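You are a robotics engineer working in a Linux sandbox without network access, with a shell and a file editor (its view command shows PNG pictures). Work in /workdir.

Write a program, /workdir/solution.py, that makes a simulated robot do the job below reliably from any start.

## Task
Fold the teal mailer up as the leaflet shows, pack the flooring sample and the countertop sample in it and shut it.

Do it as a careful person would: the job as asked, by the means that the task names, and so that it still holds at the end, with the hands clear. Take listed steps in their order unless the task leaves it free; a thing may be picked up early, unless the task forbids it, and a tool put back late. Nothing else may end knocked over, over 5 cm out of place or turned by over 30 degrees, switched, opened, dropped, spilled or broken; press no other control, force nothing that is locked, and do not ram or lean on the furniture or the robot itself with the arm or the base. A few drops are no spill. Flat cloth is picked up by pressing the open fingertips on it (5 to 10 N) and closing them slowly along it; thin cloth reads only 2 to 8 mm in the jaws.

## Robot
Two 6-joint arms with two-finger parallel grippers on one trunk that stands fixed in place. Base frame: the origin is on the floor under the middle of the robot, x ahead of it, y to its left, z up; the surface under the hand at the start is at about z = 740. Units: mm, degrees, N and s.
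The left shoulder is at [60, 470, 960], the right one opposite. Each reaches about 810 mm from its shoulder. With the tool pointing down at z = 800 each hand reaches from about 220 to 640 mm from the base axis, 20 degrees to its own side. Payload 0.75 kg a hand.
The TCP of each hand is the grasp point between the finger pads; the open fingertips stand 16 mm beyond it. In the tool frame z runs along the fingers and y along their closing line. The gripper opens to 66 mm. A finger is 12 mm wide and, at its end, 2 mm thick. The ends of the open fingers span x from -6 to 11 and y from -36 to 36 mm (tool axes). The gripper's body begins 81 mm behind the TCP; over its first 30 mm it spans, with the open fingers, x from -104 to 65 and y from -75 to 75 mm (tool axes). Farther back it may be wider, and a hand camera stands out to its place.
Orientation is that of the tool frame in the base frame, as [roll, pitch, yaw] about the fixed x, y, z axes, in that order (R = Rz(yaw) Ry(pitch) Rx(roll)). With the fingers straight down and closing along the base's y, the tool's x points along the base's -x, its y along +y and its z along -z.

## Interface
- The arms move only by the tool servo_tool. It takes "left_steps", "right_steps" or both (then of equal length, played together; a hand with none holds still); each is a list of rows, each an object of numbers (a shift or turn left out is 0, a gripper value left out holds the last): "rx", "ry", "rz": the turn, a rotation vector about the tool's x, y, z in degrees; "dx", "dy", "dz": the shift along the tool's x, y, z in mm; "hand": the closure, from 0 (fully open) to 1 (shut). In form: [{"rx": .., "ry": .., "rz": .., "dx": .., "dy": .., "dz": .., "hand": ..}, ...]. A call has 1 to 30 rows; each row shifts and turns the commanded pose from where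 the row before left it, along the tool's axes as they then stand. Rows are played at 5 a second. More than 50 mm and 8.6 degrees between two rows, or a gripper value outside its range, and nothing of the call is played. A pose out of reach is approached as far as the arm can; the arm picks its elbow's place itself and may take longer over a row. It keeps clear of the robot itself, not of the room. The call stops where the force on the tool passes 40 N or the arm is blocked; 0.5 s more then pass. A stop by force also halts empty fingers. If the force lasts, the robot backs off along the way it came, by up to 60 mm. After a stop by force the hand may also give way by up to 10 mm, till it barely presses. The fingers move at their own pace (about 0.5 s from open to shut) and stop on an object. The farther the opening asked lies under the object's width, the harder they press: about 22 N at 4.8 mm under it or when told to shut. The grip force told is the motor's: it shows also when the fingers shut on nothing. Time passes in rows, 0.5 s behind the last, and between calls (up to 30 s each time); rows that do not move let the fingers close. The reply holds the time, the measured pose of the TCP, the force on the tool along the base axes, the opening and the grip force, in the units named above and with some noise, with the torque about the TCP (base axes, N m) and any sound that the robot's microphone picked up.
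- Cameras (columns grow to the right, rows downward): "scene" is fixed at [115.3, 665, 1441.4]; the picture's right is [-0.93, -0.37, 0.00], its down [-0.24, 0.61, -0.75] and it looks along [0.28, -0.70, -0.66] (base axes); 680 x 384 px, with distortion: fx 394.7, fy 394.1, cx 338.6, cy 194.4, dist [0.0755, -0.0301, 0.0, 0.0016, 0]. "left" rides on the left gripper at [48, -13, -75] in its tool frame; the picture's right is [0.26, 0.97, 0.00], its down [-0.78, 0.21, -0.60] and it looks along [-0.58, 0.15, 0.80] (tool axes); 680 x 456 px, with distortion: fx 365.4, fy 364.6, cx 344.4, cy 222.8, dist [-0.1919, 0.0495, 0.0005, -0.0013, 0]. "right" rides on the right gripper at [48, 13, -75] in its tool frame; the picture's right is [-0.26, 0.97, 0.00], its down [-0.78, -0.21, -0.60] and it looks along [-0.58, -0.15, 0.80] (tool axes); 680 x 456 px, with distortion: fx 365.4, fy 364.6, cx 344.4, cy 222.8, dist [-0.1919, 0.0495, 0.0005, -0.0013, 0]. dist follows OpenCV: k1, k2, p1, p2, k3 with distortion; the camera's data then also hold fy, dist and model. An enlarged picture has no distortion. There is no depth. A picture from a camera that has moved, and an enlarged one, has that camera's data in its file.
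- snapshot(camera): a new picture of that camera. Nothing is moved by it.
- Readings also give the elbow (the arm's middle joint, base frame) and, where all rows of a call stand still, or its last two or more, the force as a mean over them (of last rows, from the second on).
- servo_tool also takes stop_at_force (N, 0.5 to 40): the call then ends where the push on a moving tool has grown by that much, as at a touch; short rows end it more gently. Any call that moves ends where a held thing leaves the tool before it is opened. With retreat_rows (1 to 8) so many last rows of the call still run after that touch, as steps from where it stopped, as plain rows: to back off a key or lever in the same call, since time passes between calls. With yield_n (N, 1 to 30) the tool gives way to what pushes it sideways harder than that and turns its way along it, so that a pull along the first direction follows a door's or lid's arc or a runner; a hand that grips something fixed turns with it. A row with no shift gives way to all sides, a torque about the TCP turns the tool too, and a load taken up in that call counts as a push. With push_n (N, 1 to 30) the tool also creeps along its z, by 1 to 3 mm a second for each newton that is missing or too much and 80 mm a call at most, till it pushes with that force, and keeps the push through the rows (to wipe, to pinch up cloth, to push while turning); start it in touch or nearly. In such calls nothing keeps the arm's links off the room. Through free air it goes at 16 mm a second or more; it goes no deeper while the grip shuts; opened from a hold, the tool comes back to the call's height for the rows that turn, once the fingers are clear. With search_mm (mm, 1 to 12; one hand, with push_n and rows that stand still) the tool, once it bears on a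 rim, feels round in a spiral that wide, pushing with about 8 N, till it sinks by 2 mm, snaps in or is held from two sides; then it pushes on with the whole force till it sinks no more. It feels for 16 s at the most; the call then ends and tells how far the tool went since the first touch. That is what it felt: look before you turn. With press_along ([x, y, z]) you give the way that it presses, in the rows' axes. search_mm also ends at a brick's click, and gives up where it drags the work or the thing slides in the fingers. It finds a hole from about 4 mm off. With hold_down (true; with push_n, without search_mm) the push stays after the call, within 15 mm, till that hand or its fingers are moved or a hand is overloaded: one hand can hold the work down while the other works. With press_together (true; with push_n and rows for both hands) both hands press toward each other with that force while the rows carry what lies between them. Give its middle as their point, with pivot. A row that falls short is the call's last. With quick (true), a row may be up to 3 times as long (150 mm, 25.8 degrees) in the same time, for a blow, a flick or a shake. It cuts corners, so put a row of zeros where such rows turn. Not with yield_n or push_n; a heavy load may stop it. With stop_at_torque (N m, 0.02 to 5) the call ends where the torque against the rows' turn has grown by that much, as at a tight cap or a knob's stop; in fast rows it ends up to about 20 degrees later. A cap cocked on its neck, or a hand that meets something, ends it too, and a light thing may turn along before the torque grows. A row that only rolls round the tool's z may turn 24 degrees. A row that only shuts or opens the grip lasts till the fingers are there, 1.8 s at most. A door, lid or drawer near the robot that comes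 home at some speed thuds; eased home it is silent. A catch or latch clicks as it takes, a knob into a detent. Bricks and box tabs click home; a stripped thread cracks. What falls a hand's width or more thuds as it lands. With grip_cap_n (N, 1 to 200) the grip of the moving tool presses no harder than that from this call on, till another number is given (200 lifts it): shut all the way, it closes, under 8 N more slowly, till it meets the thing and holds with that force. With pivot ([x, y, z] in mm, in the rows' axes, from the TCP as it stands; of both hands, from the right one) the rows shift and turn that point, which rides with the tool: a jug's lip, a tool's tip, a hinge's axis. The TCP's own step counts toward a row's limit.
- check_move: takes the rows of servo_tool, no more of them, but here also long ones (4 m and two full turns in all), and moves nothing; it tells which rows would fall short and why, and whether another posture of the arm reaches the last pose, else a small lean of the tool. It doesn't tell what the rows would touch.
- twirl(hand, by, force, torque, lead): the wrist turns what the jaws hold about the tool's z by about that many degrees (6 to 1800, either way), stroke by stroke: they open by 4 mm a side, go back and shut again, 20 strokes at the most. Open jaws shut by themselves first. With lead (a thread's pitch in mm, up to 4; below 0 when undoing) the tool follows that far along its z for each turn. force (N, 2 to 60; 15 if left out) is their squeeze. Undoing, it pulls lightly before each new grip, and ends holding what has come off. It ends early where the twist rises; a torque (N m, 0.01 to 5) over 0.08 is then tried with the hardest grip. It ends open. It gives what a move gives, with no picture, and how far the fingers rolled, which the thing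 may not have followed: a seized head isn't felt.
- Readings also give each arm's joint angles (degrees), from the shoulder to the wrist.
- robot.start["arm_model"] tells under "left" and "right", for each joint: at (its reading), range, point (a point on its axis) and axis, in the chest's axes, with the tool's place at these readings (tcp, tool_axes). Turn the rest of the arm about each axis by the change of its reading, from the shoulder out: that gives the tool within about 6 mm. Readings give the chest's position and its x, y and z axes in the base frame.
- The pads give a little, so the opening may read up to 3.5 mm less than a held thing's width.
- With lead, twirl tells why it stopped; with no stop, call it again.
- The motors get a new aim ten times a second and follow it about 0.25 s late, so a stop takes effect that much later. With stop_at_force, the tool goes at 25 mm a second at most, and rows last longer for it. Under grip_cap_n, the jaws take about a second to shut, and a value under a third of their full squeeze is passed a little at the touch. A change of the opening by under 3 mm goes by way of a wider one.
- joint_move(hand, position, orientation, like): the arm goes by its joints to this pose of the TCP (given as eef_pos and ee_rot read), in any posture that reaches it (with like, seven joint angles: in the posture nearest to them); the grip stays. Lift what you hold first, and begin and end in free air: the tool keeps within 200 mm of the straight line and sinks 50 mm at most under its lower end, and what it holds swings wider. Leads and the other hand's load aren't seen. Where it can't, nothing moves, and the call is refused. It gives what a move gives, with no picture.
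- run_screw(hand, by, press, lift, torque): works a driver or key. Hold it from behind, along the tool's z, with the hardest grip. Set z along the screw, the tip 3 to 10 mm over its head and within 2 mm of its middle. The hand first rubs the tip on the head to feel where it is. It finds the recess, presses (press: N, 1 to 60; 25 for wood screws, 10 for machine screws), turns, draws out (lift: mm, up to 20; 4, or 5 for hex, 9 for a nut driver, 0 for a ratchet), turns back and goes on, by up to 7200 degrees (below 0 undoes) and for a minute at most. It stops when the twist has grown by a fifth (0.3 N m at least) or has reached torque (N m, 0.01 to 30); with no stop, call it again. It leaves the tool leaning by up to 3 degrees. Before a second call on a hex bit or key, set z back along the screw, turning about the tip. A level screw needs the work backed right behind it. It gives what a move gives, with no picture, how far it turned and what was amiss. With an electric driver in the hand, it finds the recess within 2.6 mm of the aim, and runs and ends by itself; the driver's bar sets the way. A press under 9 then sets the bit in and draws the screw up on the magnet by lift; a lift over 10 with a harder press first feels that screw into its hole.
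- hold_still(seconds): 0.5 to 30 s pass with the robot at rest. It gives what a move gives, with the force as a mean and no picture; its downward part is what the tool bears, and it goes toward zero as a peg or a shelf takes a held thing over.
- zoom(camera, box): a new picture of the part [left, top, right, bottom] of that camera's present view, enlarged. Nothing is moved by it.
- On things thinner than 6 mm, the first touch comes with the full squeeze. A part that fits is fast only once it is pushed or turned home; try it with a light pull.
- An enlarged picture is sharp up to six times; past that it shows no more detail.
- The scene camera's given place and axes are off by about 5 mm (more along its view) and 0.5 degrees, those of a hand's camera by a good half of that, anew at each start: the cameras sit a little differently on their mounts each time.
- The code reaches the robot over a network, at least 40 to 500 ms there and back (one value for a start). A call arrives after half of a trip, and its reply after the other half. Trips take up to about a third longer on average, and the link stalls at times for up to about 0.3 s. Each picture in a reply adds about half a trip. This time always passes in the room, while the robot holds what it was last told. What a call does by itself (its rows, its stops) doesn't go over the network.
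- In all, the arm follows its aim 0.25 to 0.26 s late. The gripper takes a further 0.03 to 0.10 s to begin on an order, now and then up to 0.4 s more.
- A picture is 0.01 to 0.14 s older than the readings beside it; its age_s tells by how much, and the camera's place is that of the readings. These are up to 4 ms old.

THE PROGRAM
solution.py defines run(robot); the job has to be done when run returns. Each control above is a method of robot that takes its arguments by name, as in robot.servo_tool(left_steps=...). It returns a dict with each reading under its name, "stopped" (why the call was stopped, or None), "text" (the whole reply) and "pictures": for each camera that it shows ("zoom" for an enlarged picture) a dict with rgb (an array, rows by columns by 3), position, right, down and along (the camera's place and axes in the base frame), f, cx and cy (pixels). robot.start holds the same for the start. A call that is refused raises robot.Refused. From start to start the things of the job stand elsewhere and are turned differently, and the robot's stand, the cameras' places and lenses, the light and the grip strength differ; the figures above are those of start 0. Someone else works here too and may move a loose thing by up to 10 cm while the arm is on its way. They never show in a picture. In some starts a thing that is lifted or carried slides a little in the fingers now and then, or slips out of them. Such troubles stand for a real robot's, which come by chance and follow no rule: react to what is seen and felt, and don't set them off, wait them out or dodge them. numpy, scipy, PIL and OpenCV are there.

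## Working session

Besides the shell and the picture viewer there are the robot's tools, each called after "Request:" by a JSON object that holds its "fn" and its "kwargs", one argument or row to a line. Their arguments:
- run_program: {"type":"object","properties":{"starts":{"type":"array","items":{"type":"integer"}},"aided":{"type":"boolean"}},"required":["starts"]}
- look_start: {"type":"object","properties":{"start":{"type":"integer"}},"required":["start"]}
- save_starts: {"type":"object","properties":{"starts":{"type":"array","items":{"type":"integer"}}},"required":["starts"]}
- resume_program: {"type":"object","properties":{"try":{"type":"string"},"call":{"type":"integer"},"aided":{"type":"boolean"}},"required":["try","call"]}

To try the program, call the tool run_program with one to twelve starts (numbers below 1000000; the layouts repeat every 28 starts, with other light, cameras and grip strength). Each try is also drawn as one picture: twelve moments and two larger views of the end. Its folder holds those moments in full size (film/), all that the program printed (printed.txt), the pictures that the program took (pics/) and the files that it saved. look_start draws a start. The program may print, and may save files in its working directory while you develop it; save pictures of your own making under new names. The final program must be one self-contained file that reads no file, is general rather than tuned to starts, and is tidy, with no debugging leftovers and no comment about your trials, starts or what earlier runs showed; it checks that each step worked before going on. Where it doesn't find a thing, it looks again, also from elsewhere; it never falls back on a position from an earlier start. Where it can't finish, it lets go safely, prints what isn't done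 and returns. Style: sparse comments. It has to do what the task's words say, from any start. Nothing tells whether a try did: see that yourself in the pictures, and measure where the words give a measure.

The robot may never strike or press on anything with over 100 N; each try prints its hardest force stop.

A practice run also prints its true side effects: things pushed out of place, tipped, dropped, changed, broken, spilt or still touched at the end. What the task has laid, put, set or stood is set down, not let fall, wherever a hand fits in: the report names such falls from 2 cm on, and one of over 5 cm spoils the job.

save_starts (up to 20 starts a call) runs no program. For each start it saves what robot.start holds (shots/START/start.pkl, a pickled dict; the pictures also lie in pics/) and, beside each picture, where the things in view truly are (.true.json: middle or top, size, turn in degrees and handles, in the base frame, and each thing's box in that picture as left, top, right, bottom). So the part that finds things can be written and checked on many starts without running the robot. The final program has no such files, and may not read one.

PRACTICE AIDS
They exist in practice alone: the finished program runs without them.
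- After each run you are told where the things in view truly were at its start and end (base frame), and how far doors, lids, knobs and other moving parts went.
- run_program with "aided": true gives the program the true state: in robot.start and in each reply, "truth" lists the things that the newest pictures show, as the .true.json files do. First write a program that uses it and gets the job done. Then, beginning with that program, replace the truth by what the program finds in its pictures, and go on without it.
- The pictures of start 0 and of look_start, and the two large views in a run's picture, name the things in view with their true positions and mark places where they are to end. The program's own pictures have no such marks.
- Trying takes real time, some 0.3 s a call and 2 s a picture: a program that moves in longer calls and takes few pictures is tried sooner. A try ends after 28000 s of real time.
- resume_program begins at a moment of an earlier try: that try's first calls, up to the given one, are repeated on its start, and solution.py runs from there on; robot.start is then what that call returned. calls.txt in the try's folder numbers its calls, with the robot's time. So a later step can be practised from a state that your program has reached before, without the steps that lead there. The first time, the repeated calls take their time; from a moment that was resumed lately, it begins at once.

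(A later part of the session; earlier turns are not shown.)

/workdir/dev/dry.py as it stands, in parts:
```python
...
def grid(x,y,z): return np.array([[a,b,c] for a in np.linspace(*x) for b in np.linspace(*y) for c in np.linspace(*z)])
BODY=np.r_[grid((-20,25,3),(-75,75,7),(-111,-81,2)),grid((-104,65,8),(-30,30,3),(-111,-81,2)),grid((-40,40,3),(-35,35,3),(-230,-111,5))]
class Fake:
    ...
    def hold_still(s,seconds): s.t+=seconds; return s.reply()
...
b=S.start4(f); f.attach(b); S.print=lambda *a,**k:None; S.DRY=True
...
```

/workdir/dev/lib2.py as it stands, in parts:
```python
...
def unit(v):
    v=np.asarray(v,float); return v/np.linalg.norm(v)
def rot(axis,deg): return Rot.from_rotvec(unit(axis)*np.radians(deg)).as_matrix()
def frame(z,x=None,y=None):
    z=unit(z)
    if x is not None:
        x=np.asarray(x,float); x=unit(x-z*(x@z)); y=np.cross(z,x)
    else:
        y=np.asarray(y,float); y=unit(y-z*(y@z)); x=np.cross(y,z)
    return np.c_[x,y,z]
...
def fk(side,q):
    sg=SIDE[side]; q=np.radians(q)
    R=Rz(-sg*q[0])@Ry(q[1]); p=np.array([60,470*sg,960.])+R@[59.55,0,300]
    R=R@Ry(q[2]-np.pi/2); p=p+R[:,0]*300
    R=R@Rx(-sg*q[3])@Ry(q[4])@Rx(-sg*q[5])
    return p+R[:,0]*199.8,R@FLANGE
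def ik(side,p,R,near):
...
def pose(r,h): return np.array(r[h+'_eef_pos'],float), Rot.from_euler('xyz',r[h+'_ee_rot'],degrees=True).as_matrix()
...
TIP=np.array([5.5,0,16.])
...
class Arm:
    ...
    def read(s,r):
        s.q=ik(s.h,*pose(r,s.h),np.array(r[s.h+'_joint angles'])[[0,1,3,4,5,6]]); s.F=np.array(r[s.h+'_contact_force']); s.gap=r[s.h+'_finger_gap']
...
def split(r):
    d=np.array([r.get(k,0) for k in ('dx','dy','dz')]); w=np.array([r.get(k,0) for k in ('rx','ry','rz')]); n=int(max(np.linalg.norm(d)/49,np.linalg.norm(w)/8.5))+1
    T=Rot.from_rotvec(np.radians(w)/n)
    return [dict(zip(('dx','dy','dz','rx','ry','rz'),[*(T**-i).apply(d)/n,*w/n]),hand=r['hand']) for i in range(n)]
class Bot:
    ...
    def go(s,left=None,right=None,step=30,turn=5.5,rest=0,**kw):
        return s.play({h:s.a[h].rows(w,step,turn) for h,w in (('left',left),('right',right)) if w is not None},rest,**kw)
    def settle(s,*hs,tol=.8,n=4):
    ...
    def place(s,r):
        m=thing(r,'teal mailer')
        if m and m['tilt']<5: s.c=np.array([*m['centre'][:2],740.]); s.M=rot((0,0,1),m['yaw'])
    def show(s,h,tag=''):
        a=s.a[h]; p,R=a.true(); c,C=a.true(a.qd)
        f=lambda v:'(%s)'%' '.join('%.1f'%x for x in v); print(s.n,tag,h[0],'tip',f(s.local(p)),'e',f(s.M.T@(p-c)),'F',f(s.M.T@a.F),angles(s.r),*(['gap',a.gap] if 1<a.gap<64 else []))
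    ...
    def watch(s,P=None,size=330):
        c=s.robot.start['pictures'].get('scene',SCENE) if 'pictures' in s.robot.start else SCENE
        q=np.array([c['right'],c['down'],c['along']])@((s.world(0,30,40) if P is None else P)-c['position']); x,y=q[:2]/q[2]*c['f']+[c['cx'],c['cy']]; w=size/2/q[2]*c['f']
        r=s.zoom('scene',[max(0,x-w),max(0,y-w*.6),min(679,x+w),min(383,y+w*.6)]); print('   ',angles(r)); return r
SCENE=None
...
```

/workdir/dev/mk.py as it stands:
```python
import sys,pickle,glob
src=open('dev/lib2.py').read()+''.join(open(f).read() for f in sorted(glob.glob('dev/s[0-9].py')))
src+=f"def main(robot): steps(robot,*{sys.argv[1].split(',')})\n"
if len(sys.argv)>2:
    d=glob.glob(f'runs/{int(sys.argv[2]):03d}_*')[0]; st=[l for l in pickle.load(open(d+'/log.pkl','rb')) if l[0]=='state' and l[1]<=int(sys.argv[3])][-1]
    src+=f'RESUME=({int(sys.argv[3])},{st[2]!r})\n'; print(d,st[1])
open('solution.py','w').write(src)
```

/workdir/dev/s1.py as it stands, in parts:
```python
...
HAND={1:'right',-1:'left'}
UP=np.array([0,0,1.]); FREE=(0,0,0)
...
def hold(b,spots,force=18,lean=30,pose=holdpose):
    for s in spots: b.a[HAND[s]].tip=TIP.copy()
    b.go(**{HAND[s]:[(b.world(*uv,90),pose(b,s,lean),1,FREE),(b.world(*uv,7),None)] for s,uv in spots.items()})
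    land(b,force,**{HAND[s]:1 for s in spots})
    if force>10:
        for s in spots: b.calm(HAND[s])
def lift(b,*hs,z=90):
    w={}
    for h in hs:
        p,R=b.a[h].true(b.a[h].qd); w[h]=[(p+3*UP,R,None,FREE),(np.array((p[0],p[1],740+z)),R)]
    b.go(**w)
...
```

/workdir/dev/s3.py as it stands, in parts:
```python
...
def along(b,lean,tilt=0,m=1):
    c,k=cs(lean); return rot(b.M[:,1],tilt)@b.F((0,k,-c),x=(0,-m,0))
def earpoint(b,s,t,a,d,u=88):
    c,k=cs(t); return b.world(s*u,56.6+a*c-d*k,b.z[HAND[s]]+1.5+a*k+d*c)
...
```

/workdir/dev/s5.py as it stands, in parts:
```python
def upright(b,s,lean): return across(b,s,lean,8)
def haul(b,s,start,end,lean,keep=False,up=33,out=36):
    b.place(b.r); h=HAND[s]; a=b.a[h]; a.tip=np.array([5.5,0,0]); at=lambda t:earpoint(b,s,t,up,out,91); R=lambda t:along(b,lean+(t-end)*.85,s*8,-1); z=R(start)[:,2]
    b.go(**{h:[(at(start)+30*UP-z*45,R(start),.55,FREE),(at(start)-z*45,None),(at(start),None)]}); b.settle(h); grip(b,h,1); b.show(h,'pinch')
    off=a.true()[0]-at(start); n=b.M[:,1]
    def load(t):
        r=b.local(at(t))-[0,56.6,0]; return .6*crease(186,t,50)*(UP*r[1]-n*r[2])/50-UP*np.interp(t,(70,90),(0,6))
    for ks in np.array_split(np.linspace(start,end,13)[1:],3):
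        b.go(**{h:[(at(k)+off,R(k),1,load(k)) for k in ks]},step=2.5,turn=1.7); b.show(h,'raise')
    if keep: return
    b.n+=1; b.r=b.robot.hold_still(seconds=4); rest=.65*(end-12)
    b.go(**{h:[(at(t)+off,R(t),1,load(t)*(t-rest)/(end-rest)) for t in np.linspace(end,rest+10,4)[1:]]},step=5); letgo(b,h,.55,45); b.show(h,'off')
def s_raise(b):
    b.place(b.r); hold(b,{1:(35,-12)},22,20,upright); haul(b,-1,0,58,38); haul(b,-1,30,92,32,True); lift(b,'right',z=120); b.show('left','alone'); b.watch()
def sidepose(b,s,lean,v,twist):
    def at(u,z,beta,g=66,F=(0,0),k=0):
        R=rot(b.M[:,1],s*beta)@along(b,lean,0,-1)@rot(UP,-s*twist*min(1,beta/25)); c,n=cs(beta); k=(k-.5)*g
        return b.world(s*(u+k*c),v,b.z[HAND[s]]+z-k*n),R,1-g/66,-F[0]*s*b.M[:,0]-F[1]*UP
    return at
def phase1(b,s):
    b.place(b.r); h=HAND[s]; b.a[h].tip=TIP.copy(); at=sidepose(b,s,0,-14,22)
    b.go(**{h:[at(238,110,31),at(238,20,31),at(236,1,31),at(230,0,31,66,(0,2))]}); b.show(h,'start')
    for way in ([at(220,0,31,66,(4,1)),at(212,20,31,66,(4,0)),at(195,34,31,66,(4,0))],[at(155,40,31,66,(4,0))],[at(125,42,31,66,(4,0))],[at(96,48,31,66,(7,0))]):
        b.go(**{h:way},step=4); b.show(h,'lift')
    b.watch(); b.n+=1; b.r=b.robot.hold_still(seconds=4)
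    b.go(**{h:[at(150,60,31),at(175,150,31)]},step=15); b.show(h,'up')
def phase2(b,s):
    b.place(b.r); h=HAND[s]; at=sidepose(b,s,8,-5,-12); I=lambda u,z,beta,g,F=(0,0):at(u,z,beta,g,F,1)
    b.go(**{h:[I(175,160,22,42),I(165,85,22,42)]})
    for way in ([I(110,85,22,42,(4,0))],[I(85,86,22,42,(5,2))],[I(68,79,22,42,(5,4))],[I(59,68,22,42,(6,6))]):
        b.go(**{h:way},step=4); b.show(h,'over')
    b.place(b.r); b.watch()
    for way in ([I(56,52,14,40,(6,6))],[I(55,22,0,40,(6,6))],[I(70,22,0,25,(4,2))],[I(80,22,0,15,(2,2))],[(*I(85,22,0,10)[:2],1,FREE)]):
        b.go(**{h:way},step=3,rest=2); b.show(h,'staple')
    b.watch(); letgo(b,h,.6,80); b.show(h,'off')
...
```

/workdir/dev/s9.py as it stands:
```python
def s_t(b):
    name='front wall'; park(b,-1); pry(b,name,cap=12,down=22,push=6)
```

Request:
{"fn": "resume_program", "kwargs": {
  "try": "049_start4",
  "call": 161,
  "aided": true
}}

```text
start 4: the program ran to its end; ended at 420 s after 35 calls; force stops 1, the hardest at 40 N; side effects: mailer left back ear is still touched; mailer left front ear is still touched; picture: runs/050_start4/film.png
truly, at the start (base frame, mm): teal mailer middle [339.0, 38.0, 741.0], turned -89.0 degrees; flooring sample middle [428.0, -337.0, 748.0], turned 99.0 degrees; teal mailer inside top [343.0, 38.0, 743.0], turned -89.0 degrees; countertop sample middle [332.0, 350.0, 748.0], turned 54.0 degrees; teal mailer left back ear middle [425.0, 155.0, 741.0], turned to 0.0 degrees (shut 90.0, open 0.0); teal mailer left wall top middle [337.0, 200.0, 741.0], turned to 0.0 degrees (shut 90.0, open 0.0); teal mailer left inner wall middle [336.0, 235.0, 741.0], turned to 0.0 degrees (shut 90.0, open 0.0); teal mailer left outer wall middle [337.0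, 164.0, 741.0], turned to -0.0 degrees (shut 90.0, open 0.0); teal mailer left lid wing middle [514.0, 147.0, 741.0], turned to 0.0 degrees (shut 90.0, open 0.0); teal mailer right wall top middle [341.0, -124.0, 741.0], turned to 0.0 degrees (shut 90.0, open 0.0); teal mailer back wall middle [428.0, 40.0, 741.0], turned to -0.0 degrees (shut 90.0, open 0.0); teal mailer right outer wall middle [341.0, -88.0, 741.0], turned to -0.0 degrees (shut 90.0, open 0.0); teal mailer right inner wall middle [342.0, -159.0, 741.0], turned to 0.0 degrees (shut 90.0, open 0.0); teal mailer left front ear middle [250.0, 152.0, 741.0], turned to -0.0 degrees (shut 90.0, open 0.0); teal mailer lid middle [515.0, 41.0, 741.0], turned to -0.0 degrees (shut 90.0, open 0.0); teal mailer right front ear middle [253.0, -78.0, 741.0], turned to -0.0 degrees (shut 90.0, open 0.0)
truly, at the end (base frame, mm): teal mailer middle [347.0, 4.0, 752.0], turned -87.0 degrees; flooring sample middle [428.0, -337.0, 748.0], turned 99.0 degrees; teal mailer inside top [350.0, 4.0, 754.0], turned -87.0 degrees; countertop sample middle [332.0, 350.0, 748.0], turned 54.0 degrees; teal mailer left back ear middle [386.0, 100.0, 780.0], turned to 90.1 degrees (shut 90.0, open 0.0); teal mailer left outer wall middle [340.0, 129.0, 741.0], turned to 6.8 degrees (shut 90.0, open 0.0); teal mailer left front ear middle [305.0, 89.0, 776.0], turned to 104.8 degrees (shut 90.0, open 0.0); teal mailer right inner wall middle [355.0, -146.0, 850.0], turned to 5.7 degrees (shut 90.0, open 0.0); teal mailer left wall top middle [338.0, 165.0, 742.0], turned to 0.7 degrees (shut 90.0, open 0.0); teal mailer back wall middle [415.0, 11.0, 783.0], turned to 68.5 degrees (shut 90.0, open 0.0); teal mailer right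 wall top middle [354.0, -129.0, 819.0], turned to 1.3 degrees (shut 90.0, open 0.0); teal mailer left lid wing middle [440.0, 128.0, 851.0], turned to 0.2 degrees (shut 90.0, open 0.0); teal mailer left inner wall middle [336.0, 200.0, 742.0], turned to -0.1 degrees (shut 90.0, open 0.0); teal mailer front wall middle [286.0, 4.0, 784.0], turned to 82.7 degrees (shut 90.0, open 0.0); teal mailer lid middle [446.0, 23.0, 863.0], turned to -0.0 degrees (shut 90.0, open 0.0); teal mailer right outer wall middle [353.0, -108.0, 790.0], turned to 47.6 degrees (shut 90.0, open 0.0)
truly, parts that move: teal mailer left back ear turns from 90 (shut) to 0 (open) degrees: 0 at the start, 0 to 101.9 on the way, 90.1 at the end; teal mailer left wall top turns from 90 (shut) to 0 (open) degrees: 0 at the start, 0 to 1 on the way, 0.7 at the end; teal mailer left inner wall turns from 90 (shut) to 0 (open) degrees: 0 at the start, -0.1 to 0 on the way, -0.1 at the end; teal mailer left outer wall turns from 90 (shut) to 0 (open) degrees: -0 at the start, -0.1 to 6.9 on the way, 6.8 at the end; teal mailer left lid wing turns from 90 (shut) to 0 (open) degrees: 0 at the start, 0 to 0.2 on the way, 0.2 at the end; teal mailer right wall top turns from 90 (shut) to 0 (open) degrees: 0 at the start, -0.8 to 8.9 on the way, 1.3 at the end; teal mailer back wall turns from 90 (shut) to 0 (open) degrees: -0 at the start, -0.3 to 70.7 on the way, 68.5 at the end; teal mailer right outer wall turns from 90 (shut) to 0 (open) degrees: -0 at the start, -0.2 to 88.2 on the way, 47.6 at the end
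6.3 72.6 44.1) e (-3.0 -0.3 -1.7) F (7.1 10.7 -4.2) M351,2,741/-89/0 bw=16 fw=82 lbe=82 lwt=1 rbe=102 rfe=86 row=1 gap 2.0
175 raise l tip (-97.4 56.9 47.5) e (-4.0 -0.1 -2.1) F (4.6 8.7 -2.5) M349,2,741/-88/0 bw=32 fw=82 lbe=83 lwt=1 rbe=102 rfe=86 row=1 gap 2.2
176 raise l tip (-97.7 42.1 47.9) e (-4.4 1.5 -0.1) F (-1.2 4.2 7.2) M349,3,741/-87/0 bw=48 fw=82 lbe=83 lwt=1 rbe=102 rfe=86 row=1 gap 2.4
179 off l tip (-102.2 37.9 88.1) e (-3.1 -0.6 -2.8) F (4.9 5.5 -4.8) M349,2,741/-87/0 bw=19 fw=82 lbe=83 lwt=1 rbe=102 rfe=86 riw=10 row=1 gap 30.2
183 pinch l tip (-92.9 68.7 48.5) e (-1.9 1.5 -0.4) F (-10.1 -8.7 2.7) M349,2,741/-87/0 bw=19 fw=82 lbe=85 lwt=1 rbe=102 rfe=86 row=1 gap 2.3
184 raise l tip (-95.3 51.8 49.7) e (-2.4 0.6 0.5) F (5.1 10.0 -2.4) M348,3,741/-87/0 bw=36 fw=82 lbe=84 lwt=1 rbe=102 rfe=86 row=1 gap 2.6
185 raise l tip (-95.7 35.3 46.3) e (-2.8 0.7 2.7) F (5.4 9.4 2.1) M347,3,741/-86/0 bw=54 fw=82 lbe=85 lwt=1 rbe=102 rfe=86 row=1 gap 2.7
186 raise l tip (-94.3 23.1 39.0) e (-1.3 2.2 6.5) F (-1.0 3.4 21.0) M347,3,741/-86/0 bw=71 fw=82 lbe=87 lwt=1 rbe=102 rfe=86 row=1 gap 3.4
187 alone l tip (-94.0 23.1 39.2) e (-1.1 2.1 6.7) F (-0.7 3.4 23.1) M347,3,745/-86/2 bw=70 fw=82 lbe=90 low=3 lwt=1 rbe=102 rfe=81 gap 2.9
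    M347,3,745/-86/2 bw=70 fw=82 lbe=90 lfe=103 low=3 lwt=1 rbe=102 rfe=81
== p1R from call 188
189 start r tip (205.9 -9.9 15.4) e (4.2 4.1 1.8) F (17.0 -14.3 23.9) M347,3,746/-86/3 bw=70 fw=83 lbe=90 lfe=104 low=3 lwt=1 rfe=81 riw=10
  !! stopped in row 3 (right hand): the force on the tool passed its limit at 40 N (the readings are from after the stop); the commanded pose is now the measured one []
190 lift r tip (201.7 -7.3 15.3) e (0.0 0.0 0.0) F (-2.1 0.5 1.0) M346,2,751/-87/6 bw=70 fw=83 lbe=90 lfe=106 low=6 lwt=1 rfe=81 riw=10
191 lift r tip (125.4 -11.2 60.9) e (-1.3 2.8 7.4) F (1.4 -1.4 -4.9) M349,3,753/-86/7 bw=69 lbe=90 lfe=106 low=7 lwt=1 rbe=102 rfe=81 riw=23 row=20 rwt=9
192 lift r tip (96.6 -8.5 63.5) e (-0.1 5.5 8.0) F (9.2 -6.0 5.1) M349,3,747/-86/4 bw=69 lbe=89 lfe=103 low=4 lwt=1 rbe=102 rfe=98 riw=7 row=49 rwt=-1
193 lift r tip (63.9 -11.1 71.7) e (-3.8 2.9 10.2) F (7.6 -5.8 1.3) M348,5,748/-86/4 bw=69 fw=82 lbe=91 lfe=104 low=4 lwt=1 rbe=102 rfe=98 riw=3 row=87
    M348,5,748/-86/4 bw=69 fw=82 lbe=91 lfe=104 low=4 lwt=1 rbe=102 rfe=98 riw=3 row=87
196 up r tip (147.1 -12.7 168.9) e (0.3 1.3 5.3) F (-0.1 0.2 -4.8) M347,4,752/-87/7 bw=68 fw=83 lbe=90 lfe=105 low=7 lwt=1 riw=6 row=48 rwt=1
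== end 196
real 157
```

```bash
cd /workdir; cat > dev/lp.py <<'E'
"""dev/lp.py try [cols w]: montage of logged pictures"""
import sys,pickle,glob
from PIL import Image
L=pickle.load(open(glob.glob(f'runs/{int(sys.argv[1]):03d}_*')[0]+'/log.pkl','rb'))
ims=[Image.fromarray(l[3]['rgb']) for l in L if l[0] in('zoom','pic')]
cols=int(sys.argv[2]) if len(sys.argv)>2 else 2; w=int(sys.argv[3]) if len(sys.argv)>3 else 600
if len(sys.argv)>4: ims=[ims[int(k)] for k in sys.argv[4].split(',')]
ims=[i.resize((w,int(i.height*w/i.width))) for i in ims]; h=max(i.height for i in ims)
W=Image.new('RGB',(w*cols,h*-(-len(ims)//cols)))
for k,i in enumerate(ims): W.paste(i,(w*(k%cols),h*(k//cols)))
W.save('dev/t.png'); print(len(ims))
E
python3 dev/lp.py 50 2 680; head -12 runs/050_start4/printed.txt
```

```text
2
== raise from call 161
173 pinch l tip (-93.3 86.7 36.9) e (-2.3 -2.9 -0.4) F (6.9 9.8 0.9) M352,1,741/-90/0 fw=82 lbe=83 lwt=1 rbe=102 rfe=86 row=1 gap 2.0
174 raise l tip (-96.3 72.6 44.1) e (-3.0 -0.3 -1.7) F (7.1 10.7 -4.2) M351,2,741/-89/0 bw=16 fw=82 lbe=82 lwt=1 rbe=102 rfe=86 row=1 gap 2.0
175 raise l tip (-97.4 56.9 47.5) e (-4.0 -0.1 -2.1) F (4.6 8.7 -2.5) M349,2,741/-88/0 bw=32 fw=82 lbe=83 lwt=1 rbe=102 rfe=86 row=1 gap 2.2
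176 raise l tip (-97.7 42.1 47.9) e (-4.4 1.5 -0.1) F (-1.2 4.2 7.2) M349,3,741/-87/0 bw=48 fw=82 lbe=83 lwt=1 rbe=102 rfe=86 row=1 gap 2.4
179 off l tip (-102.2 37.9 88.1) e (-3.1 -0.6 -2.8) F (4.9 5.5 -4.8) M349,2,741/-87/0 bw=19 fw=82 lbe=83 lwt=1 rbe=102 rfe=86 riw=10 row=1 gap 30.2
183 pinch l tip (-92.9 68.7 48.5) e (-1.9 1.5 -0.4) F (-10.1 -8.7 2.7) M349,2,741/-87/0 bw=19 fw=82 lbe=85 lwt=1 rbe=102 rfe=86 row=1 gap 2.3
184 raise l tip (-95.3 51.8 49.7) e (-2.4 0.6 0.5) F (5.1 10.0 -2.4) M348,3,741/-87/0 bw=36 fw=82 lbe=84 lwt=1 rbe=102 rfe=86 row=1 gap 2.6
185 raise l tip (-95.7 35.3 46.3) e (-2.8 0.7 2.7) F (5.4 9.4 2.1) M347,3,741/-86/0 bw=54 fw=82 lbe=85 lwt=1 rbe=102 rfe=86 row=1 gap 2.7
186 raise l tip (-94.3 23.1 39.0) e (-1.3 2.2 6.5) F (-1.0 3.4 21.0) M347,3,741/-86/0 bw=71 fw=82 lbe=87 lwt=1 rbe=102 rfe=86 row=1 gap 3.4
187 alone l tip (-94.0 23.1 39.2) e (-1.1 2.1 6.7) F (-0.7 3.4 23.1) M347,3,745/-86/2 bw=70 fw=82 lbe=90 low=3 lwt=1 rbe=102 rfe=81 gap 2.9
    M347,3,745/-86/2 bw=70 fw=82 lbe=90 lfe=103 low=3 lwt=1 rbe=102 rfe=81
```

View /workdir/dev/t.png

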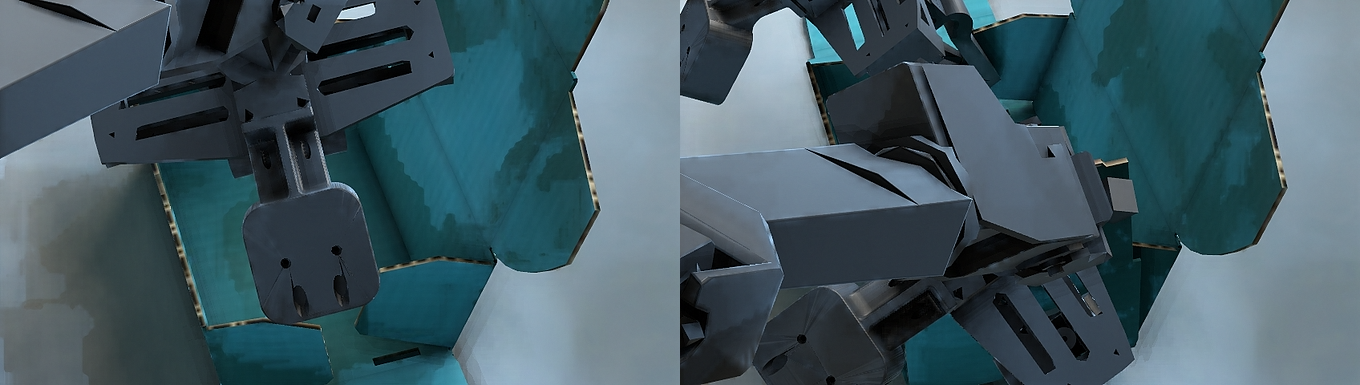

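```bash
cd /workdir; cat >> dev/s9.py <<'E'
def s_shape(b):
    cam=SCENE['position']; P=np.array([520,-260,930.]); d=unit(P-cam); z=unit(np.array([1,0,0])-d*d[0])
    for R in (frame(z,x=-d),frame(z,y=d)):
        b.go(right=[(P,R,.7)],rest=3); b.settle('right'); b.watch(P-z*75,260)
E
python3 dev/mk.py shape && python3 dev/dry.py shape
```

```text
shape calls 0 5 11s 
```

Request:
{"fn": "run_program", "kwargs": {
  "starts": [4],
  "aided": true
}}

```text
start 4: the program ran to its end; ended at 16 s after 7 calls; force stops 0; side effects: none; picture: runs/051_start4/film.png
truly, at the start (base frame, mm): teal mailer middle [339.0, 38.0, 741.0], turned -89.0 degrees; flooring sample middle [428.0, -337.0, 748.0], turned 99.0 degrees; teal mailer inside top [343.0, 38.0, 743.0], turned -89.0 degrees; countertop sample middle [332.0, 350.0, 748.0], turned 54.0 degrees; teal mailer left back ear middle [425.0, 155.0, 741.0], turned to 0.0 degrees (shut 90.0, open 0.0); teal mailer left wall top middle [337.0, 200.0, 741.0], turned to 0.0 degrees (shut 90.0, open 0.0); teal mailer left inner wall middle [336.0, 235.0, 741.0], turned to 0.0 degrees (shut 90.0, open 0.0); teal mailer left outer wall middle [337.0, 164.0, 741.0], turned to -0.0 degrees (shut 90.0, open 0.0); teal mailer left lid wing middle [514.0, 147.0, 741.0], turned to 0.0 degrees (shut 90.0, open 0.0); teal mailer right wall top middle [341.0, -124.0, 741.0], turned to 0.0 degrees (shut 90.0, open 0.0); teal mailer back wall middle [428.0, 40.0, 741.0], turned to -0.0 degrees (shut 90.0, open 0.0); teal mailer right outer wall middle [341.0, -88.0, 741.0], turned to -0.0 degrees (shut 90.0, open 0.0); teal mailer right inner wall middle [342.0, -159.0, 741.0], turned to 0.0 degrees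 (shut 90.0, open 0.0); teal mailer left front ear middle [250.0, 152.0, 741.0], turned to -0.0 degrees (shut 90.0, open 0.0); teal mailer lid middle [515.0, 41.0, 741.0], turned to -0.0 degrees (shut 90.0, open 0.0); teal mailer right front ear middle [253.0, -78.0, 741.0], turned to -0.0 degrees (shut 90.0, open 0.0)
truly, at the end (base frame, mm): teal mailer middle [339.0, 38.0, 741.0], turned -89.0 degrees; flooring sample middle [428.0, -337.0, 748.0], turned 99.0 degrees; teal mailer inside top [343.0, 38.0, 743.0], turned -89.0 degrees; countertop sample middle [332.0, 350.0, 748.0], turned 54.0 degrees; teal mailer left back ear middle [425.0, 155.0, 741.0], turned to 0.0 degrees (shut 90.0, open 0.0); teal mailer left wall top middle [337.0, 200.0, 741.0], turned to 0.0 degrees (shut 90.0, open 0.0); teal mailer left inner wall middle [336.0, 235.0, 741.0], turned to 0.0 degrees (shut 90.0, open 0.0); teal mailer left outer wall middle [337.0, 164.0, 741.0], turned to -0.0 degrees (shut 90.0, open 0.0); teal mailer left lid wing middle [514.0, 147.0, 741.0], turned to 0.0 degrees (shut 90.0, open 0.0); teal mailer right inner wall middle [342.0, -159.0, 741.0], turned to 0.0 degrees (shut 90.0, open 0.0); teal mailer right lid wing middle [517.0, -65.0, 741.0], turned to 0.0 degrees (shut 90.0, open 0.0); teal mailer right back ear middle [428.0, -75.0, 741.0], turned to 0.0 degrees (shut 90.0, open 0.0); teal mailer right wall top middle [341.0, -124.0, 741.0], turned to 0.0 degrees (shut 90.0, open 0.0); teal mailer back wall middle [428.0, 40.0, 741.0], turned to -0.0 degrees (shut 90.0, open 0.0); teal mailer right outer wall middle [341.0, -88.0, 741.0], turned to -0.0 degrees (shut 90.0, open 0.0); teal mailer left front ear middle [250.0, 152.0, 741.0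], turned to -0.0 degrees (shut 90.0, open 0.0)
truly, parts that move: teal mailer left back ear turns from 90 (shut) to 0 (open) degrees: 0 at the start, 0 to 0 on the way, 0 at the end; teal mailer left wall top turns from 90 (shut) to 0 (open) degrees: 0 at the start, 0 to 0 on the way, 0 at the end; teal mailer left inner wall turns from 90 (shut) to 0 (open) degrees: 0 at the start, 0 to 0 on the way, 0 at the end; teal mailer left outer wall turns from 90 (shut) to 0 (open) degrees: -0 at the start, -0 to -0 on the way, -0 at the end; teal mailer left lid wing turns from 90 (shut) to 0 (open) degrees: 0 at the start, 0 to 0 on the way, 0 at the end; teal mailer right wall top turns from 90 (shut) to 0 (open) degrees: 0 at the start, 0 to 0 on the way, 0 at the end; teal mailer back wall turns from 90 (shut) to 0 (open) degrees: -0 at the start, -0 to -0 on the way, -0 at the end; teal mailer right outer wall turns from 90 (shut) to 0 (open) degrees: -0 at the start, -0 to -0 on the way, -0 at the end
== shape from call 0
    M339,38,741/-89/0 
    M339,38,741/-89/0 
== end 7
real 20
```

```bash
cd /workdir; cat > dev/t1.py <<'E'
import sys,pickle,cv2; sys.path.insert(0,'.'); from solution import *
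L=pickle.load(open('runs/051_start4/log.pkl','rb')); out=[]
for k,l in enumerate([l for l in L if l[0]=='zoom']):
    c=l[3]; r=l[4]; q=ik('right',*pose(r,'right'),np.array(r['right_joint angles'])[[0,1,3,4,5,6]]); p,R=fk('right',q+np.array([-.4,1.1,-1.1,0,1.4,-3.7]))
    S=3.5; Z,X=np.meshgrid(np.arange(-170,30,1/S),np.arange(-115,85,1/S)); P=p+Z[...,None]*R[:,2]+X[...,None]*R[:,1-k]
    Q=(P-c['position'])@np.array([c['right'],c['down'],c['along']]).T; U=(Q[...,:2]/Q[...,2:]*c['f']+[c['cx'],c['cy']]).astype('f4')
    im=cv2.remap(c['rgb'],U[...,0],U[...,1],cv2.INTER_LINEAR); im=np.clip(255*(im/255.)**.6,0,255).astype('u1')
    for z in range(-160,30,20): x=int((z+170)*S); im[::6,x]=(255,0,0); cv2.putText(im,str(z),(x-12,12),0,.4,(255,0,0))
    for y in range(-100,85,20): x=int((y+115)*S); im[x,::6]=(255,0,0); cv2.putText(im,str(y),(2,x),0,.4,(255,0,0))
    out.append(im)
cv2.imwrite('dev/t.png',np.hstack(out)[...,::-1])
E
python3 dev/t1.py
```

```text
(no output)
```

View /workdir/dev/t.png

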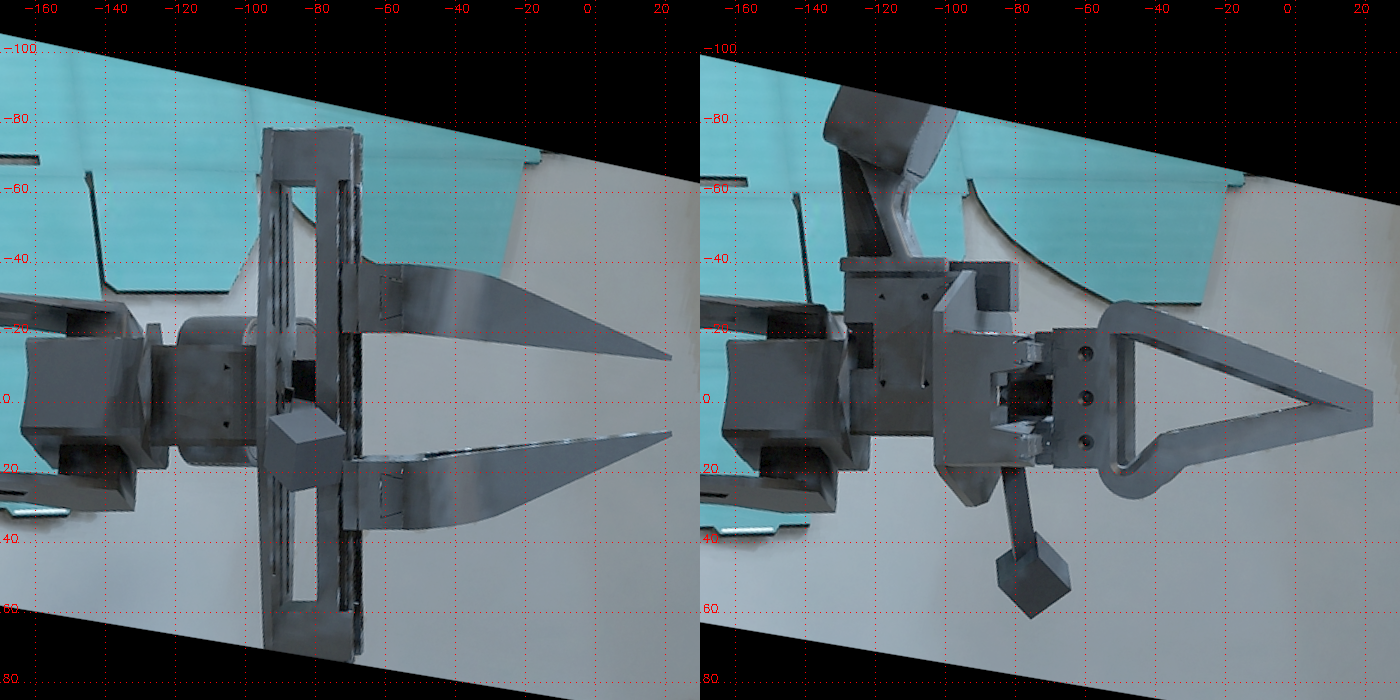

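```bash
cd /workdir
python3 - <<'E'
s=open('dev/s5.py').read()
s=s.replace("def haul(b,s,start,end,lean,keep=False,up=33,out=36):","def haul(b,s,start,end,lean,keep=False,up=35,out=39):").replace("a.tip=np.array([5.5,0,0]); at=lambda t:earpoint(b,s,t,up,out,91); R=lambda t:along(b,lean+(t-end)*.85,s*8,-1)","a.tip=np.array([5.5,0,14]); at=lambda t:earpoint(b,s,t,up,out,86); R=lambda t:along(b,np.interp(t,(0,45,90),(-12,-12,lean)),s*5,-1)")
s=s.replace("hold(b,{1:(35,-12)},22,20,upright); haul(b,-1,0,58,38); haul(b,-1,30,92,32,True); lift(b,'right',z=120); b.show('left','alone'); b.watch()","hold(b,{1:(32,-12)},22,10,upright); haul(b,-1,0,94,24,True); b.n+=1; b.r=b.robot.hold_still(seconds=4); b.show('left','held'); lift(b,'right',z=120); b.show('left','alone'); b.watch()")
s=s.replace("np.linspace(start,end,13)[1:],3)","np.linspace(start,end,17)[1:],4)")
s=s.replace("rot(UP,-s*twist*min(1,beta/25))","rot(UP,-s*twist*min(1,beta/10))")
i=s.index("def phase1"); j=s.index("def phase2")
s=s[:i]+'''def phase1(b,s):
    b.place(b.r); h=HAND[s]; b.a[h].tip=TIP.copy(); at=sidepose(b,s,8,-5,-12)
    b.go(**{h:[at(238,110,12),at(238,20,12),at(236,5,12)]}); b.show(h,'start')
    for way in ([at(224,5,12),at(216,22,12,66,(4,0)),at(204,38,16,66,(4,0))],[at(155,45,22,66,(4,0))],[at(125,46,22,66,(4,0))],[at(96,48,22,66,(7,0))]):
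        b.go(**{h:way},step=4); b.show(h,'lift')
    b.watch(); b.n+=1; b.r=b.robot.hold_still(seconds=3)
    b.go(**{h:[at(150,60,22),at(175,150,22)]},step=15); b.show(h,'up')
'''+s[j:]
open('dev/s5.py','w').write(s)
s=open('dev/dry.py').read()
s=s.replace("BODY=np.r_[grid((-20,25,3),(-75,75,7),(-111,-81,2)),grid((-104,65,8),(-30,30,3),(-111,-81,2)),","BODY=np.r_[grid((-18,21,3),(-75,75,9),(-105,-72,3)),grid((-104,-38,4),(-25,25,3),(-140,-100,2)),grid((40,65,2),(-10,10,2),(-92,-68,2)),")
open('dev/dry.py','w').write(s)
E
python3 dev/mk.py raise,p1R,p2R 49 161 && python3 dev/dry.py raise,p1R,p2R
```

```text
runs/049_start4 161
raise calls 161 178 28s hands=10@175
p1R calls 178 187 24s 
p2R calls 187 200 14s hands=18@195
```

```bash
cd /workdir; sed -i 's/hold(b,{1:(32,-12)},22,10,upright)/hold(b,{1:(31,-10)},22,13,upright)/' dev/s5.py; python3 dev/mk.py raise,p1R,p2R 49 161 && python3 dev/dry.py raise,p1R,p2R
```

```text
runs/049_start4 161
raise calls 161 178 28s hands=15@177
p1R calls 178 187 24s 
p2R calls 187 200 14s hands=18@195
```

Request:
{"fn": "resume_program", "kwargs": {
  "try": "049_start4",
  "call": 161,
  "aided": true
}}

```text
start 4: the program ran to its end; ended at 436 s after 42 calls; force stops 0; side effects: mailer left back ear is still touched; mailer left front ear is still touched; picture: runs/052_start4/film.png
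truly, at the start (base frame, mm): teal mailer middle [339.0, 38.0, 741.0], turned -89.0 degrees; flooring sample middle [428.0, -337.0, 748.0], turned 99.0 degrees; teal mailer inside top [343.0, 38.0, 743.0], turned -89.0 degrees; countertop sample middle [332.0, 350.0, 748.0], turned 54.0 degrees; teal mailer left back ear middle [425.0, 155.0, 741.0], turned to 0.0 degrees (shut 90.0, open 0.0); teal mailer left wall top middle [337.0, 200.0, 741.0], turned to 0.0 degrees (shut 90.0, open 0.0); teal mailer left inner wall middle [336.0, 235.0, 741.0], turned to 0.0 degrees (shut 90.0, open 0.0); teal mailer left outer wall middle [337.0, 164.0, 741.0], turned to -0.0 degrees (shut 90.0, open 0.0); teal mailer left lid wing middle [514.0, 147.0, 741.0], turned to 0.0 degrees (shut 90.0, open 0.0); teal mailer right wall top middle [341.0, -124.0, 741.0], turned to 0.0 degrees (shut 90.0, open 0.0); teal mailer back wall middle [428.0, 40.0, 741.0], turned to -0.0 degrees (shut 90.0, open 0.0); teal mailer right outer wall middle [341.0, -88.0, 741.0], turned to -0.0 degrees (shut 90.0, open 0.0); teal mailer right inner wall middle [342.0, -159.0, 741.0], turned to 0.0 degrees (shut 90.0, open 0.0); teal mailer left front ear middle [250.0, 152.0, 741.0], turned to -0.0 degrees (shut 90.0, open 0.0); teal mailer lid middle [515.0, 41.0, 741.0], turned to -0.0 degrees (shut 90.0, open 0.0); teal mailer right front ear middle [253.0, -78.0, 741.0], turned to -0.0 degrees (shut 90.0, open 0.0)
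truly, at the end (base frame, mm): teal mailer middle [343.0, 2.0, 744.0], turned -89.0 degrees; flooring sample middle [428.0, -337.0, 748.0], turned 99.0 degrees; teal mailer inside top [347.0, 2.0, 745.0], turned -89.0 degrees; countertop sample middle [332.0, 350.0, 748.0], turned 54.0 degrees; teal mailer left back ear middle [376.0, 94.0, 775.0], turned to 89.9 degrees (shut 90.0, open 0.0); teal mailer left front ear middle [305.0, 86.0, 776.0], turned to 103.2 degrees (shut 90.0, open 0.0); teal mailer left outer wall middle [341.0, 128.0, 742.0], turned to 1.8 degrees (shut 90.0, open 0.0); teal mailer right front ear middle [309.0, -89.0, 780.0], turned to 87.1 degrees (shut 90.0, open 0.0); teal mailer left wall top middle [340.0, 164.0, 742.0], turned to 0.7 degrees (shut 90.0, open 0.0); teal mailer right lid wing middle [413.0, -100.0, 866.0], turned to 0.2 degrees (shut 90.0, open 0.0); teal mailer right back ear middle [380.0, -81.0, 779.0], turned to 101.4 degrees (shut 90.0, open 0.0); teal mailer left lid wing middle [409.0, 112.0, 861.0], turned to 0.2 degrees (shut 90.0, open 0.0); teal mailer back wall middle [403.0, 4.0, 776.0], turned to 84.4 degrees (shut 90.0, open 0.0); teal mailer left inner wall middle [339.0, 199.0, 743.0], turned to -0.1 degrees (shut 90.0, open 0.0); teal mailer right outer wall middle [346.0, -124.0, 747.0], turned to 0.1 degrees (shut 90.0, open 0.0); teal mailer front wall middle [282.0, 2.0, 776.0], turned to 81.9 degrees (shut 90.0, open 0.0)
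truly, parts that move: teal mailer left back ear turns from 90 (shut) to 0 (open) degrees: 0 at the start, 0 to 101.5 on the way, 89.9 at the end; teal mailer left wall top turns from 90 (shut) to 0 (open) degrees: 0 at the start, 0 to 0.9 on the way, 0.7 at the end; teal mailer left inner wall turns from 90 (shut) to 0 (open) degrees: 0 at the start, -0.1 to 0 on the way, -0.1 at the end; teal mailer left outer wall turns from 90 (shut) to 0 (open) degrees: -0 at the start, -0 to 1.8 on the way, 1.8 at the end; teal mailer left lid wing turns from 90 (shut) to 0 (open) degrees: 0 at the start, 0 to 0.2 on the way, 0.2 at the end; teal mailer right wall top turns from 90 (shut) to 0 (open) degrees: 0 at the start, -0.1 to 13.9 on the way, 0.1 at the end; teal mailer back wall turns from 90 (shut) to 0 (open) degrees: -0 at the start, -0 to 84.4 on the way, 84.4 at the end; teal mailer right outer wall turns from 90 (shut) to 0 (open) degrees: -0 at the start, -0 to 12.5 on the way, 0.1 at the end
0 -4.8) M345,2,741/-87/0 bw=84 lbe=89 lfe=101 low=1 lwt=1 rbe=101 rfe=100 riw=34 row=1 rwt=13
185 lift r tip (123.0 -0.8 54.4) e (-1.4 4.2 0.5) F (9.3 -4.6 3.5) M344,2,742/-88/0 bw=84 lbe=90 lfe=102 low=1 lwt=1 rbe=101 rfe=100 riw=87 row=12 rwt=14
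186 lift r tip (91.3 -1.9 56.7) e (-3.2 3.1 1.8) F (7.4 -6.1 1.5) M344,3,742/-88/1 bw=84 lbe=90 lfe=102 low=1 lwt=1 rbe=101 rfe=100 riw=128 row=7 rwt=9
187 lift r tip (57.6 -4.2 61.3) e (-7.8 0.8 4.4) F (5.7 -5.7 2.4) M344,3,742/-88/1 bw=84 fw=82 lbe=90 lfe=102 low=1 lwt=1 rbe=101 rfe=100 gap 63.7
    M344,3,742/-88/1 bw=84 fw=82 lbe=90 lfe=102 low=1 lwt=1 rbe=101 rfe=100
190 up r tip (143.4 -2.3 158.3) e (-1.0 2.7 -0.7) F (-0.3 0.2 -5.4) M344,2,743/-88/1 bw=84 fw=82 lbe=90 lfe=103 low=1 lwt=1 rfe=100 riw=66 gap 63.7
== p2R from call 190
192 over r tip (124.9 -2.9 75.1) e (-4.6 2.1 1.4) F (6.3 -5.6 1.2) M344,2,743/-89/1 bw=84 lbe=90 lfe=103 low=1 lwt=1 rbe=101 rfe=100 riw=66 gap 41.9
193 over r tip (100.7 -3.8 75.3) e (-3.7 1.2 0.7) F (7.0 -5.9 1.1) M344,2,743/-89/1 bw=84 lbe=90 lfe=103 low=1 lwt=1 rbe=101 rfe=100 riw=66 gap 41.9
194 over r tip (84.0 -4.5 66.5) e (-3.5 0.5 -1.2) F (5.7 -5.7 2.4) M344,2,743/-89/1 bw=84 lbe=90 lfe=103 low=2 lwt=1 rbe=101 rfe=100 riw=66 gap 41.9
195 over r tip (74.7 -4.8 54.3) e (-3.8 0.2 -2.4) F (6.2 -4.8 2.6) M344,2,743/-89/1 bw=84 lbe=90 lfe=103 low=2 lwt=1 rbe=101 rfe=100 riw=66 gap 41.9
    M344,2,743/-89/1 bw=84 lbe=90 lfe=103 low=2 lwt=1 rbe=101 rfe=100 riw=66
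197 staple r tip (71.5 -5.0 41.8) e (-3.9 -0.0 -1.9) F (4.1 -1.6 3.3) M343,2,743/-89/1 bw=84 fw=82 lbe=90 lfe=103 low=2 lwt=1 rbe=101 rfe=100 riw=66 gap 41.9
198 staple r tip (69.7 -4.8 16.6) e (-5.3 0.2 -2.0) F (6.7 -4.9 1.4) M343,2,743/-89/1 bw=84 fw=82 lbe=90 lfe=103 low=2 lwt=1 rbe=101 rfe=100 riw=66 gap 39.7
199 staple r tip (78.4 -2.7 18.8) e (-4.1 2.3 0.2) F (-7.5 4.7 -4.3) M343,2,743/-89/1 bw=84 fw=82 lbe=90 lfe=103 low=2 lwt=1 rbe=101 rfe=100 riw=66 gap 24.7
200 staple r tip (85.6 -2.3 16.8) e (-1.9 2.7 -1.7) F (-9.3 5.6 -4.8) M343,2,744/-89/1 bw=84 fw=82 lbe=90 lfe=103 low=2 lwt=1 rbe=101 rfe=98 riw=66 gap 14.9
201 staple r tip (89.5 -1.7 17.4) e (-0.5 3.3 -1.1) F (-7.7 4.1 -0.1) M343,2,744/-89/1 bw=84 fw=82 lbe=90 lfe=103 low=2 lwt=1 rbe=101 rfe=87 riw=66 gap 2.5
    M343,2,744/-89/1 bw=84 fw=82 lbe=90 lfe=103 low=2 lwt=1 rbe=101 rfe=87 riw=66
203 off r tip (87.4 -13.5 96.8) e (-2.6 2.7 -0.9) F (1.0 -0.3 -4.8) M343,2,744/-89/1 bw=84 fw=82 lbe=90 lfe=103 low=2 lwt=1 rbe=101 rfe=87 gap 26.4
== end 203
real 192
```

```bash
cd /workdir; head -14 runs/052_start4/printed.txt; python3 dev/lp.py 52 2 680 0,1
```

```text
== raise from call 161
174 pinch l tip (-89.2 93.6 40.7) e (-3.2 2.0 0.4) F (0.1 2.5 -0.5) M353,2,741/-91/0 fw=82 lbe=87 lfe=100 lwt=1 rbe=102 rfe=100 gap 2.2
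175 raise l tip (-97.4 78.8 43.5) e (-8.3 3.6 -7.9) F (6.1 16.5 -8.7) M348,4,742/-87/0 bw=4 fw=82 lbe=86 lfe=100 lwt=1 rbe=102 rfe=100 gap 2.2
176 raise l tip (-102.1 61.8 47.4) e (-12.9 7.9 -6.4) F (3.8 16.6 -6.4) M343,6,741/-84/0 bw=13 fw=82 lbe=87 lfe=100 lwt=1 rbe=102 rfe=100 gap 2.4
177 raise l tip (-101.3 45.0 52.7) e (-12.2 11.5 5.0) F (-2.3 12.8 3.4) M343,6,741/-84/0 bw=32 fw=82 lbe=86 lfe=100 lwt=1 rbe=102 rfe=100 gap 2.4
178 raise l tip (-90.4 23.6 47.9) e (-1.2 6.3 14.0) F (-7.4 -0.8 28.3) M343,6,741/-84/0 bw=58 fw=82 lbe=99 lfe=100 lwt=1 rbe=102 rfe=100 gap 5.8
179 held l tip (-90.4 23.6 47.9) e (-1.2 6.3 14.0) F (-7.4 -0.8 28.3) M343,5,741/-84/0 bw=68 fw=82 lbe=99 lfe=100 lwt=1 rbe=102 rfe=100 gap 5.8
180 alone l tip (-91.5 11.5 30.1) e (-2.4 -5.8 -3.7) F (-1.9 -1.6 19.8) M347,2,742/-86/0 bw=84 fw=82 lbe=89 lfe=100 low=1 lwt=1 rfe=100 gap 2.4
    M346,2,742/-86/0 bw=84 fw=82 lbe=89 lfe=100 low=1 lwt=1 rfe=100
== p1R from call 181
183 start r tip (202.0 -3.0 8.8) e (-1.7 2.0 0.4) F (4.2 -4.6 3.8) M346,1,743/-87/1 bw=84 fw=82 lbe=88 lfe=100 low=1 lwt=1 rfe=100 riw=10 gap 63.7
184 lift r tip (171.9 -1.8 43.5) e (-0.3 3.2 -0.2) F (-1.0 4.0 -4.8) M345,2,741/-87/0 bw=84 lbe=89 lfe=101 low=1 lwt=1 rbe=101 rfe=100 riw=34 row=1 rwt=13
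185 lift r tip (123.0 -0.8 54.4) e (-1.4 4.2 0.5) F (9.3 -4.6 3.5) M344,2,742/-88/0 bw=84 lbe=90 lfe=102 low=1 lwt=1 rbe=101 rfe=100 riw=87 row=12 rwt=14
186 lift r tip (91.3 -1.9 56.7) e (-3.2 3.1 1.8) F (7.4 -6.1 1.5) M344,3,742/-88/1 bw=84 lbe=90 lfe=102 low=1 lwt=1 rbe=101 rfe=100 riw=128 row=7 rwt=9
2
```

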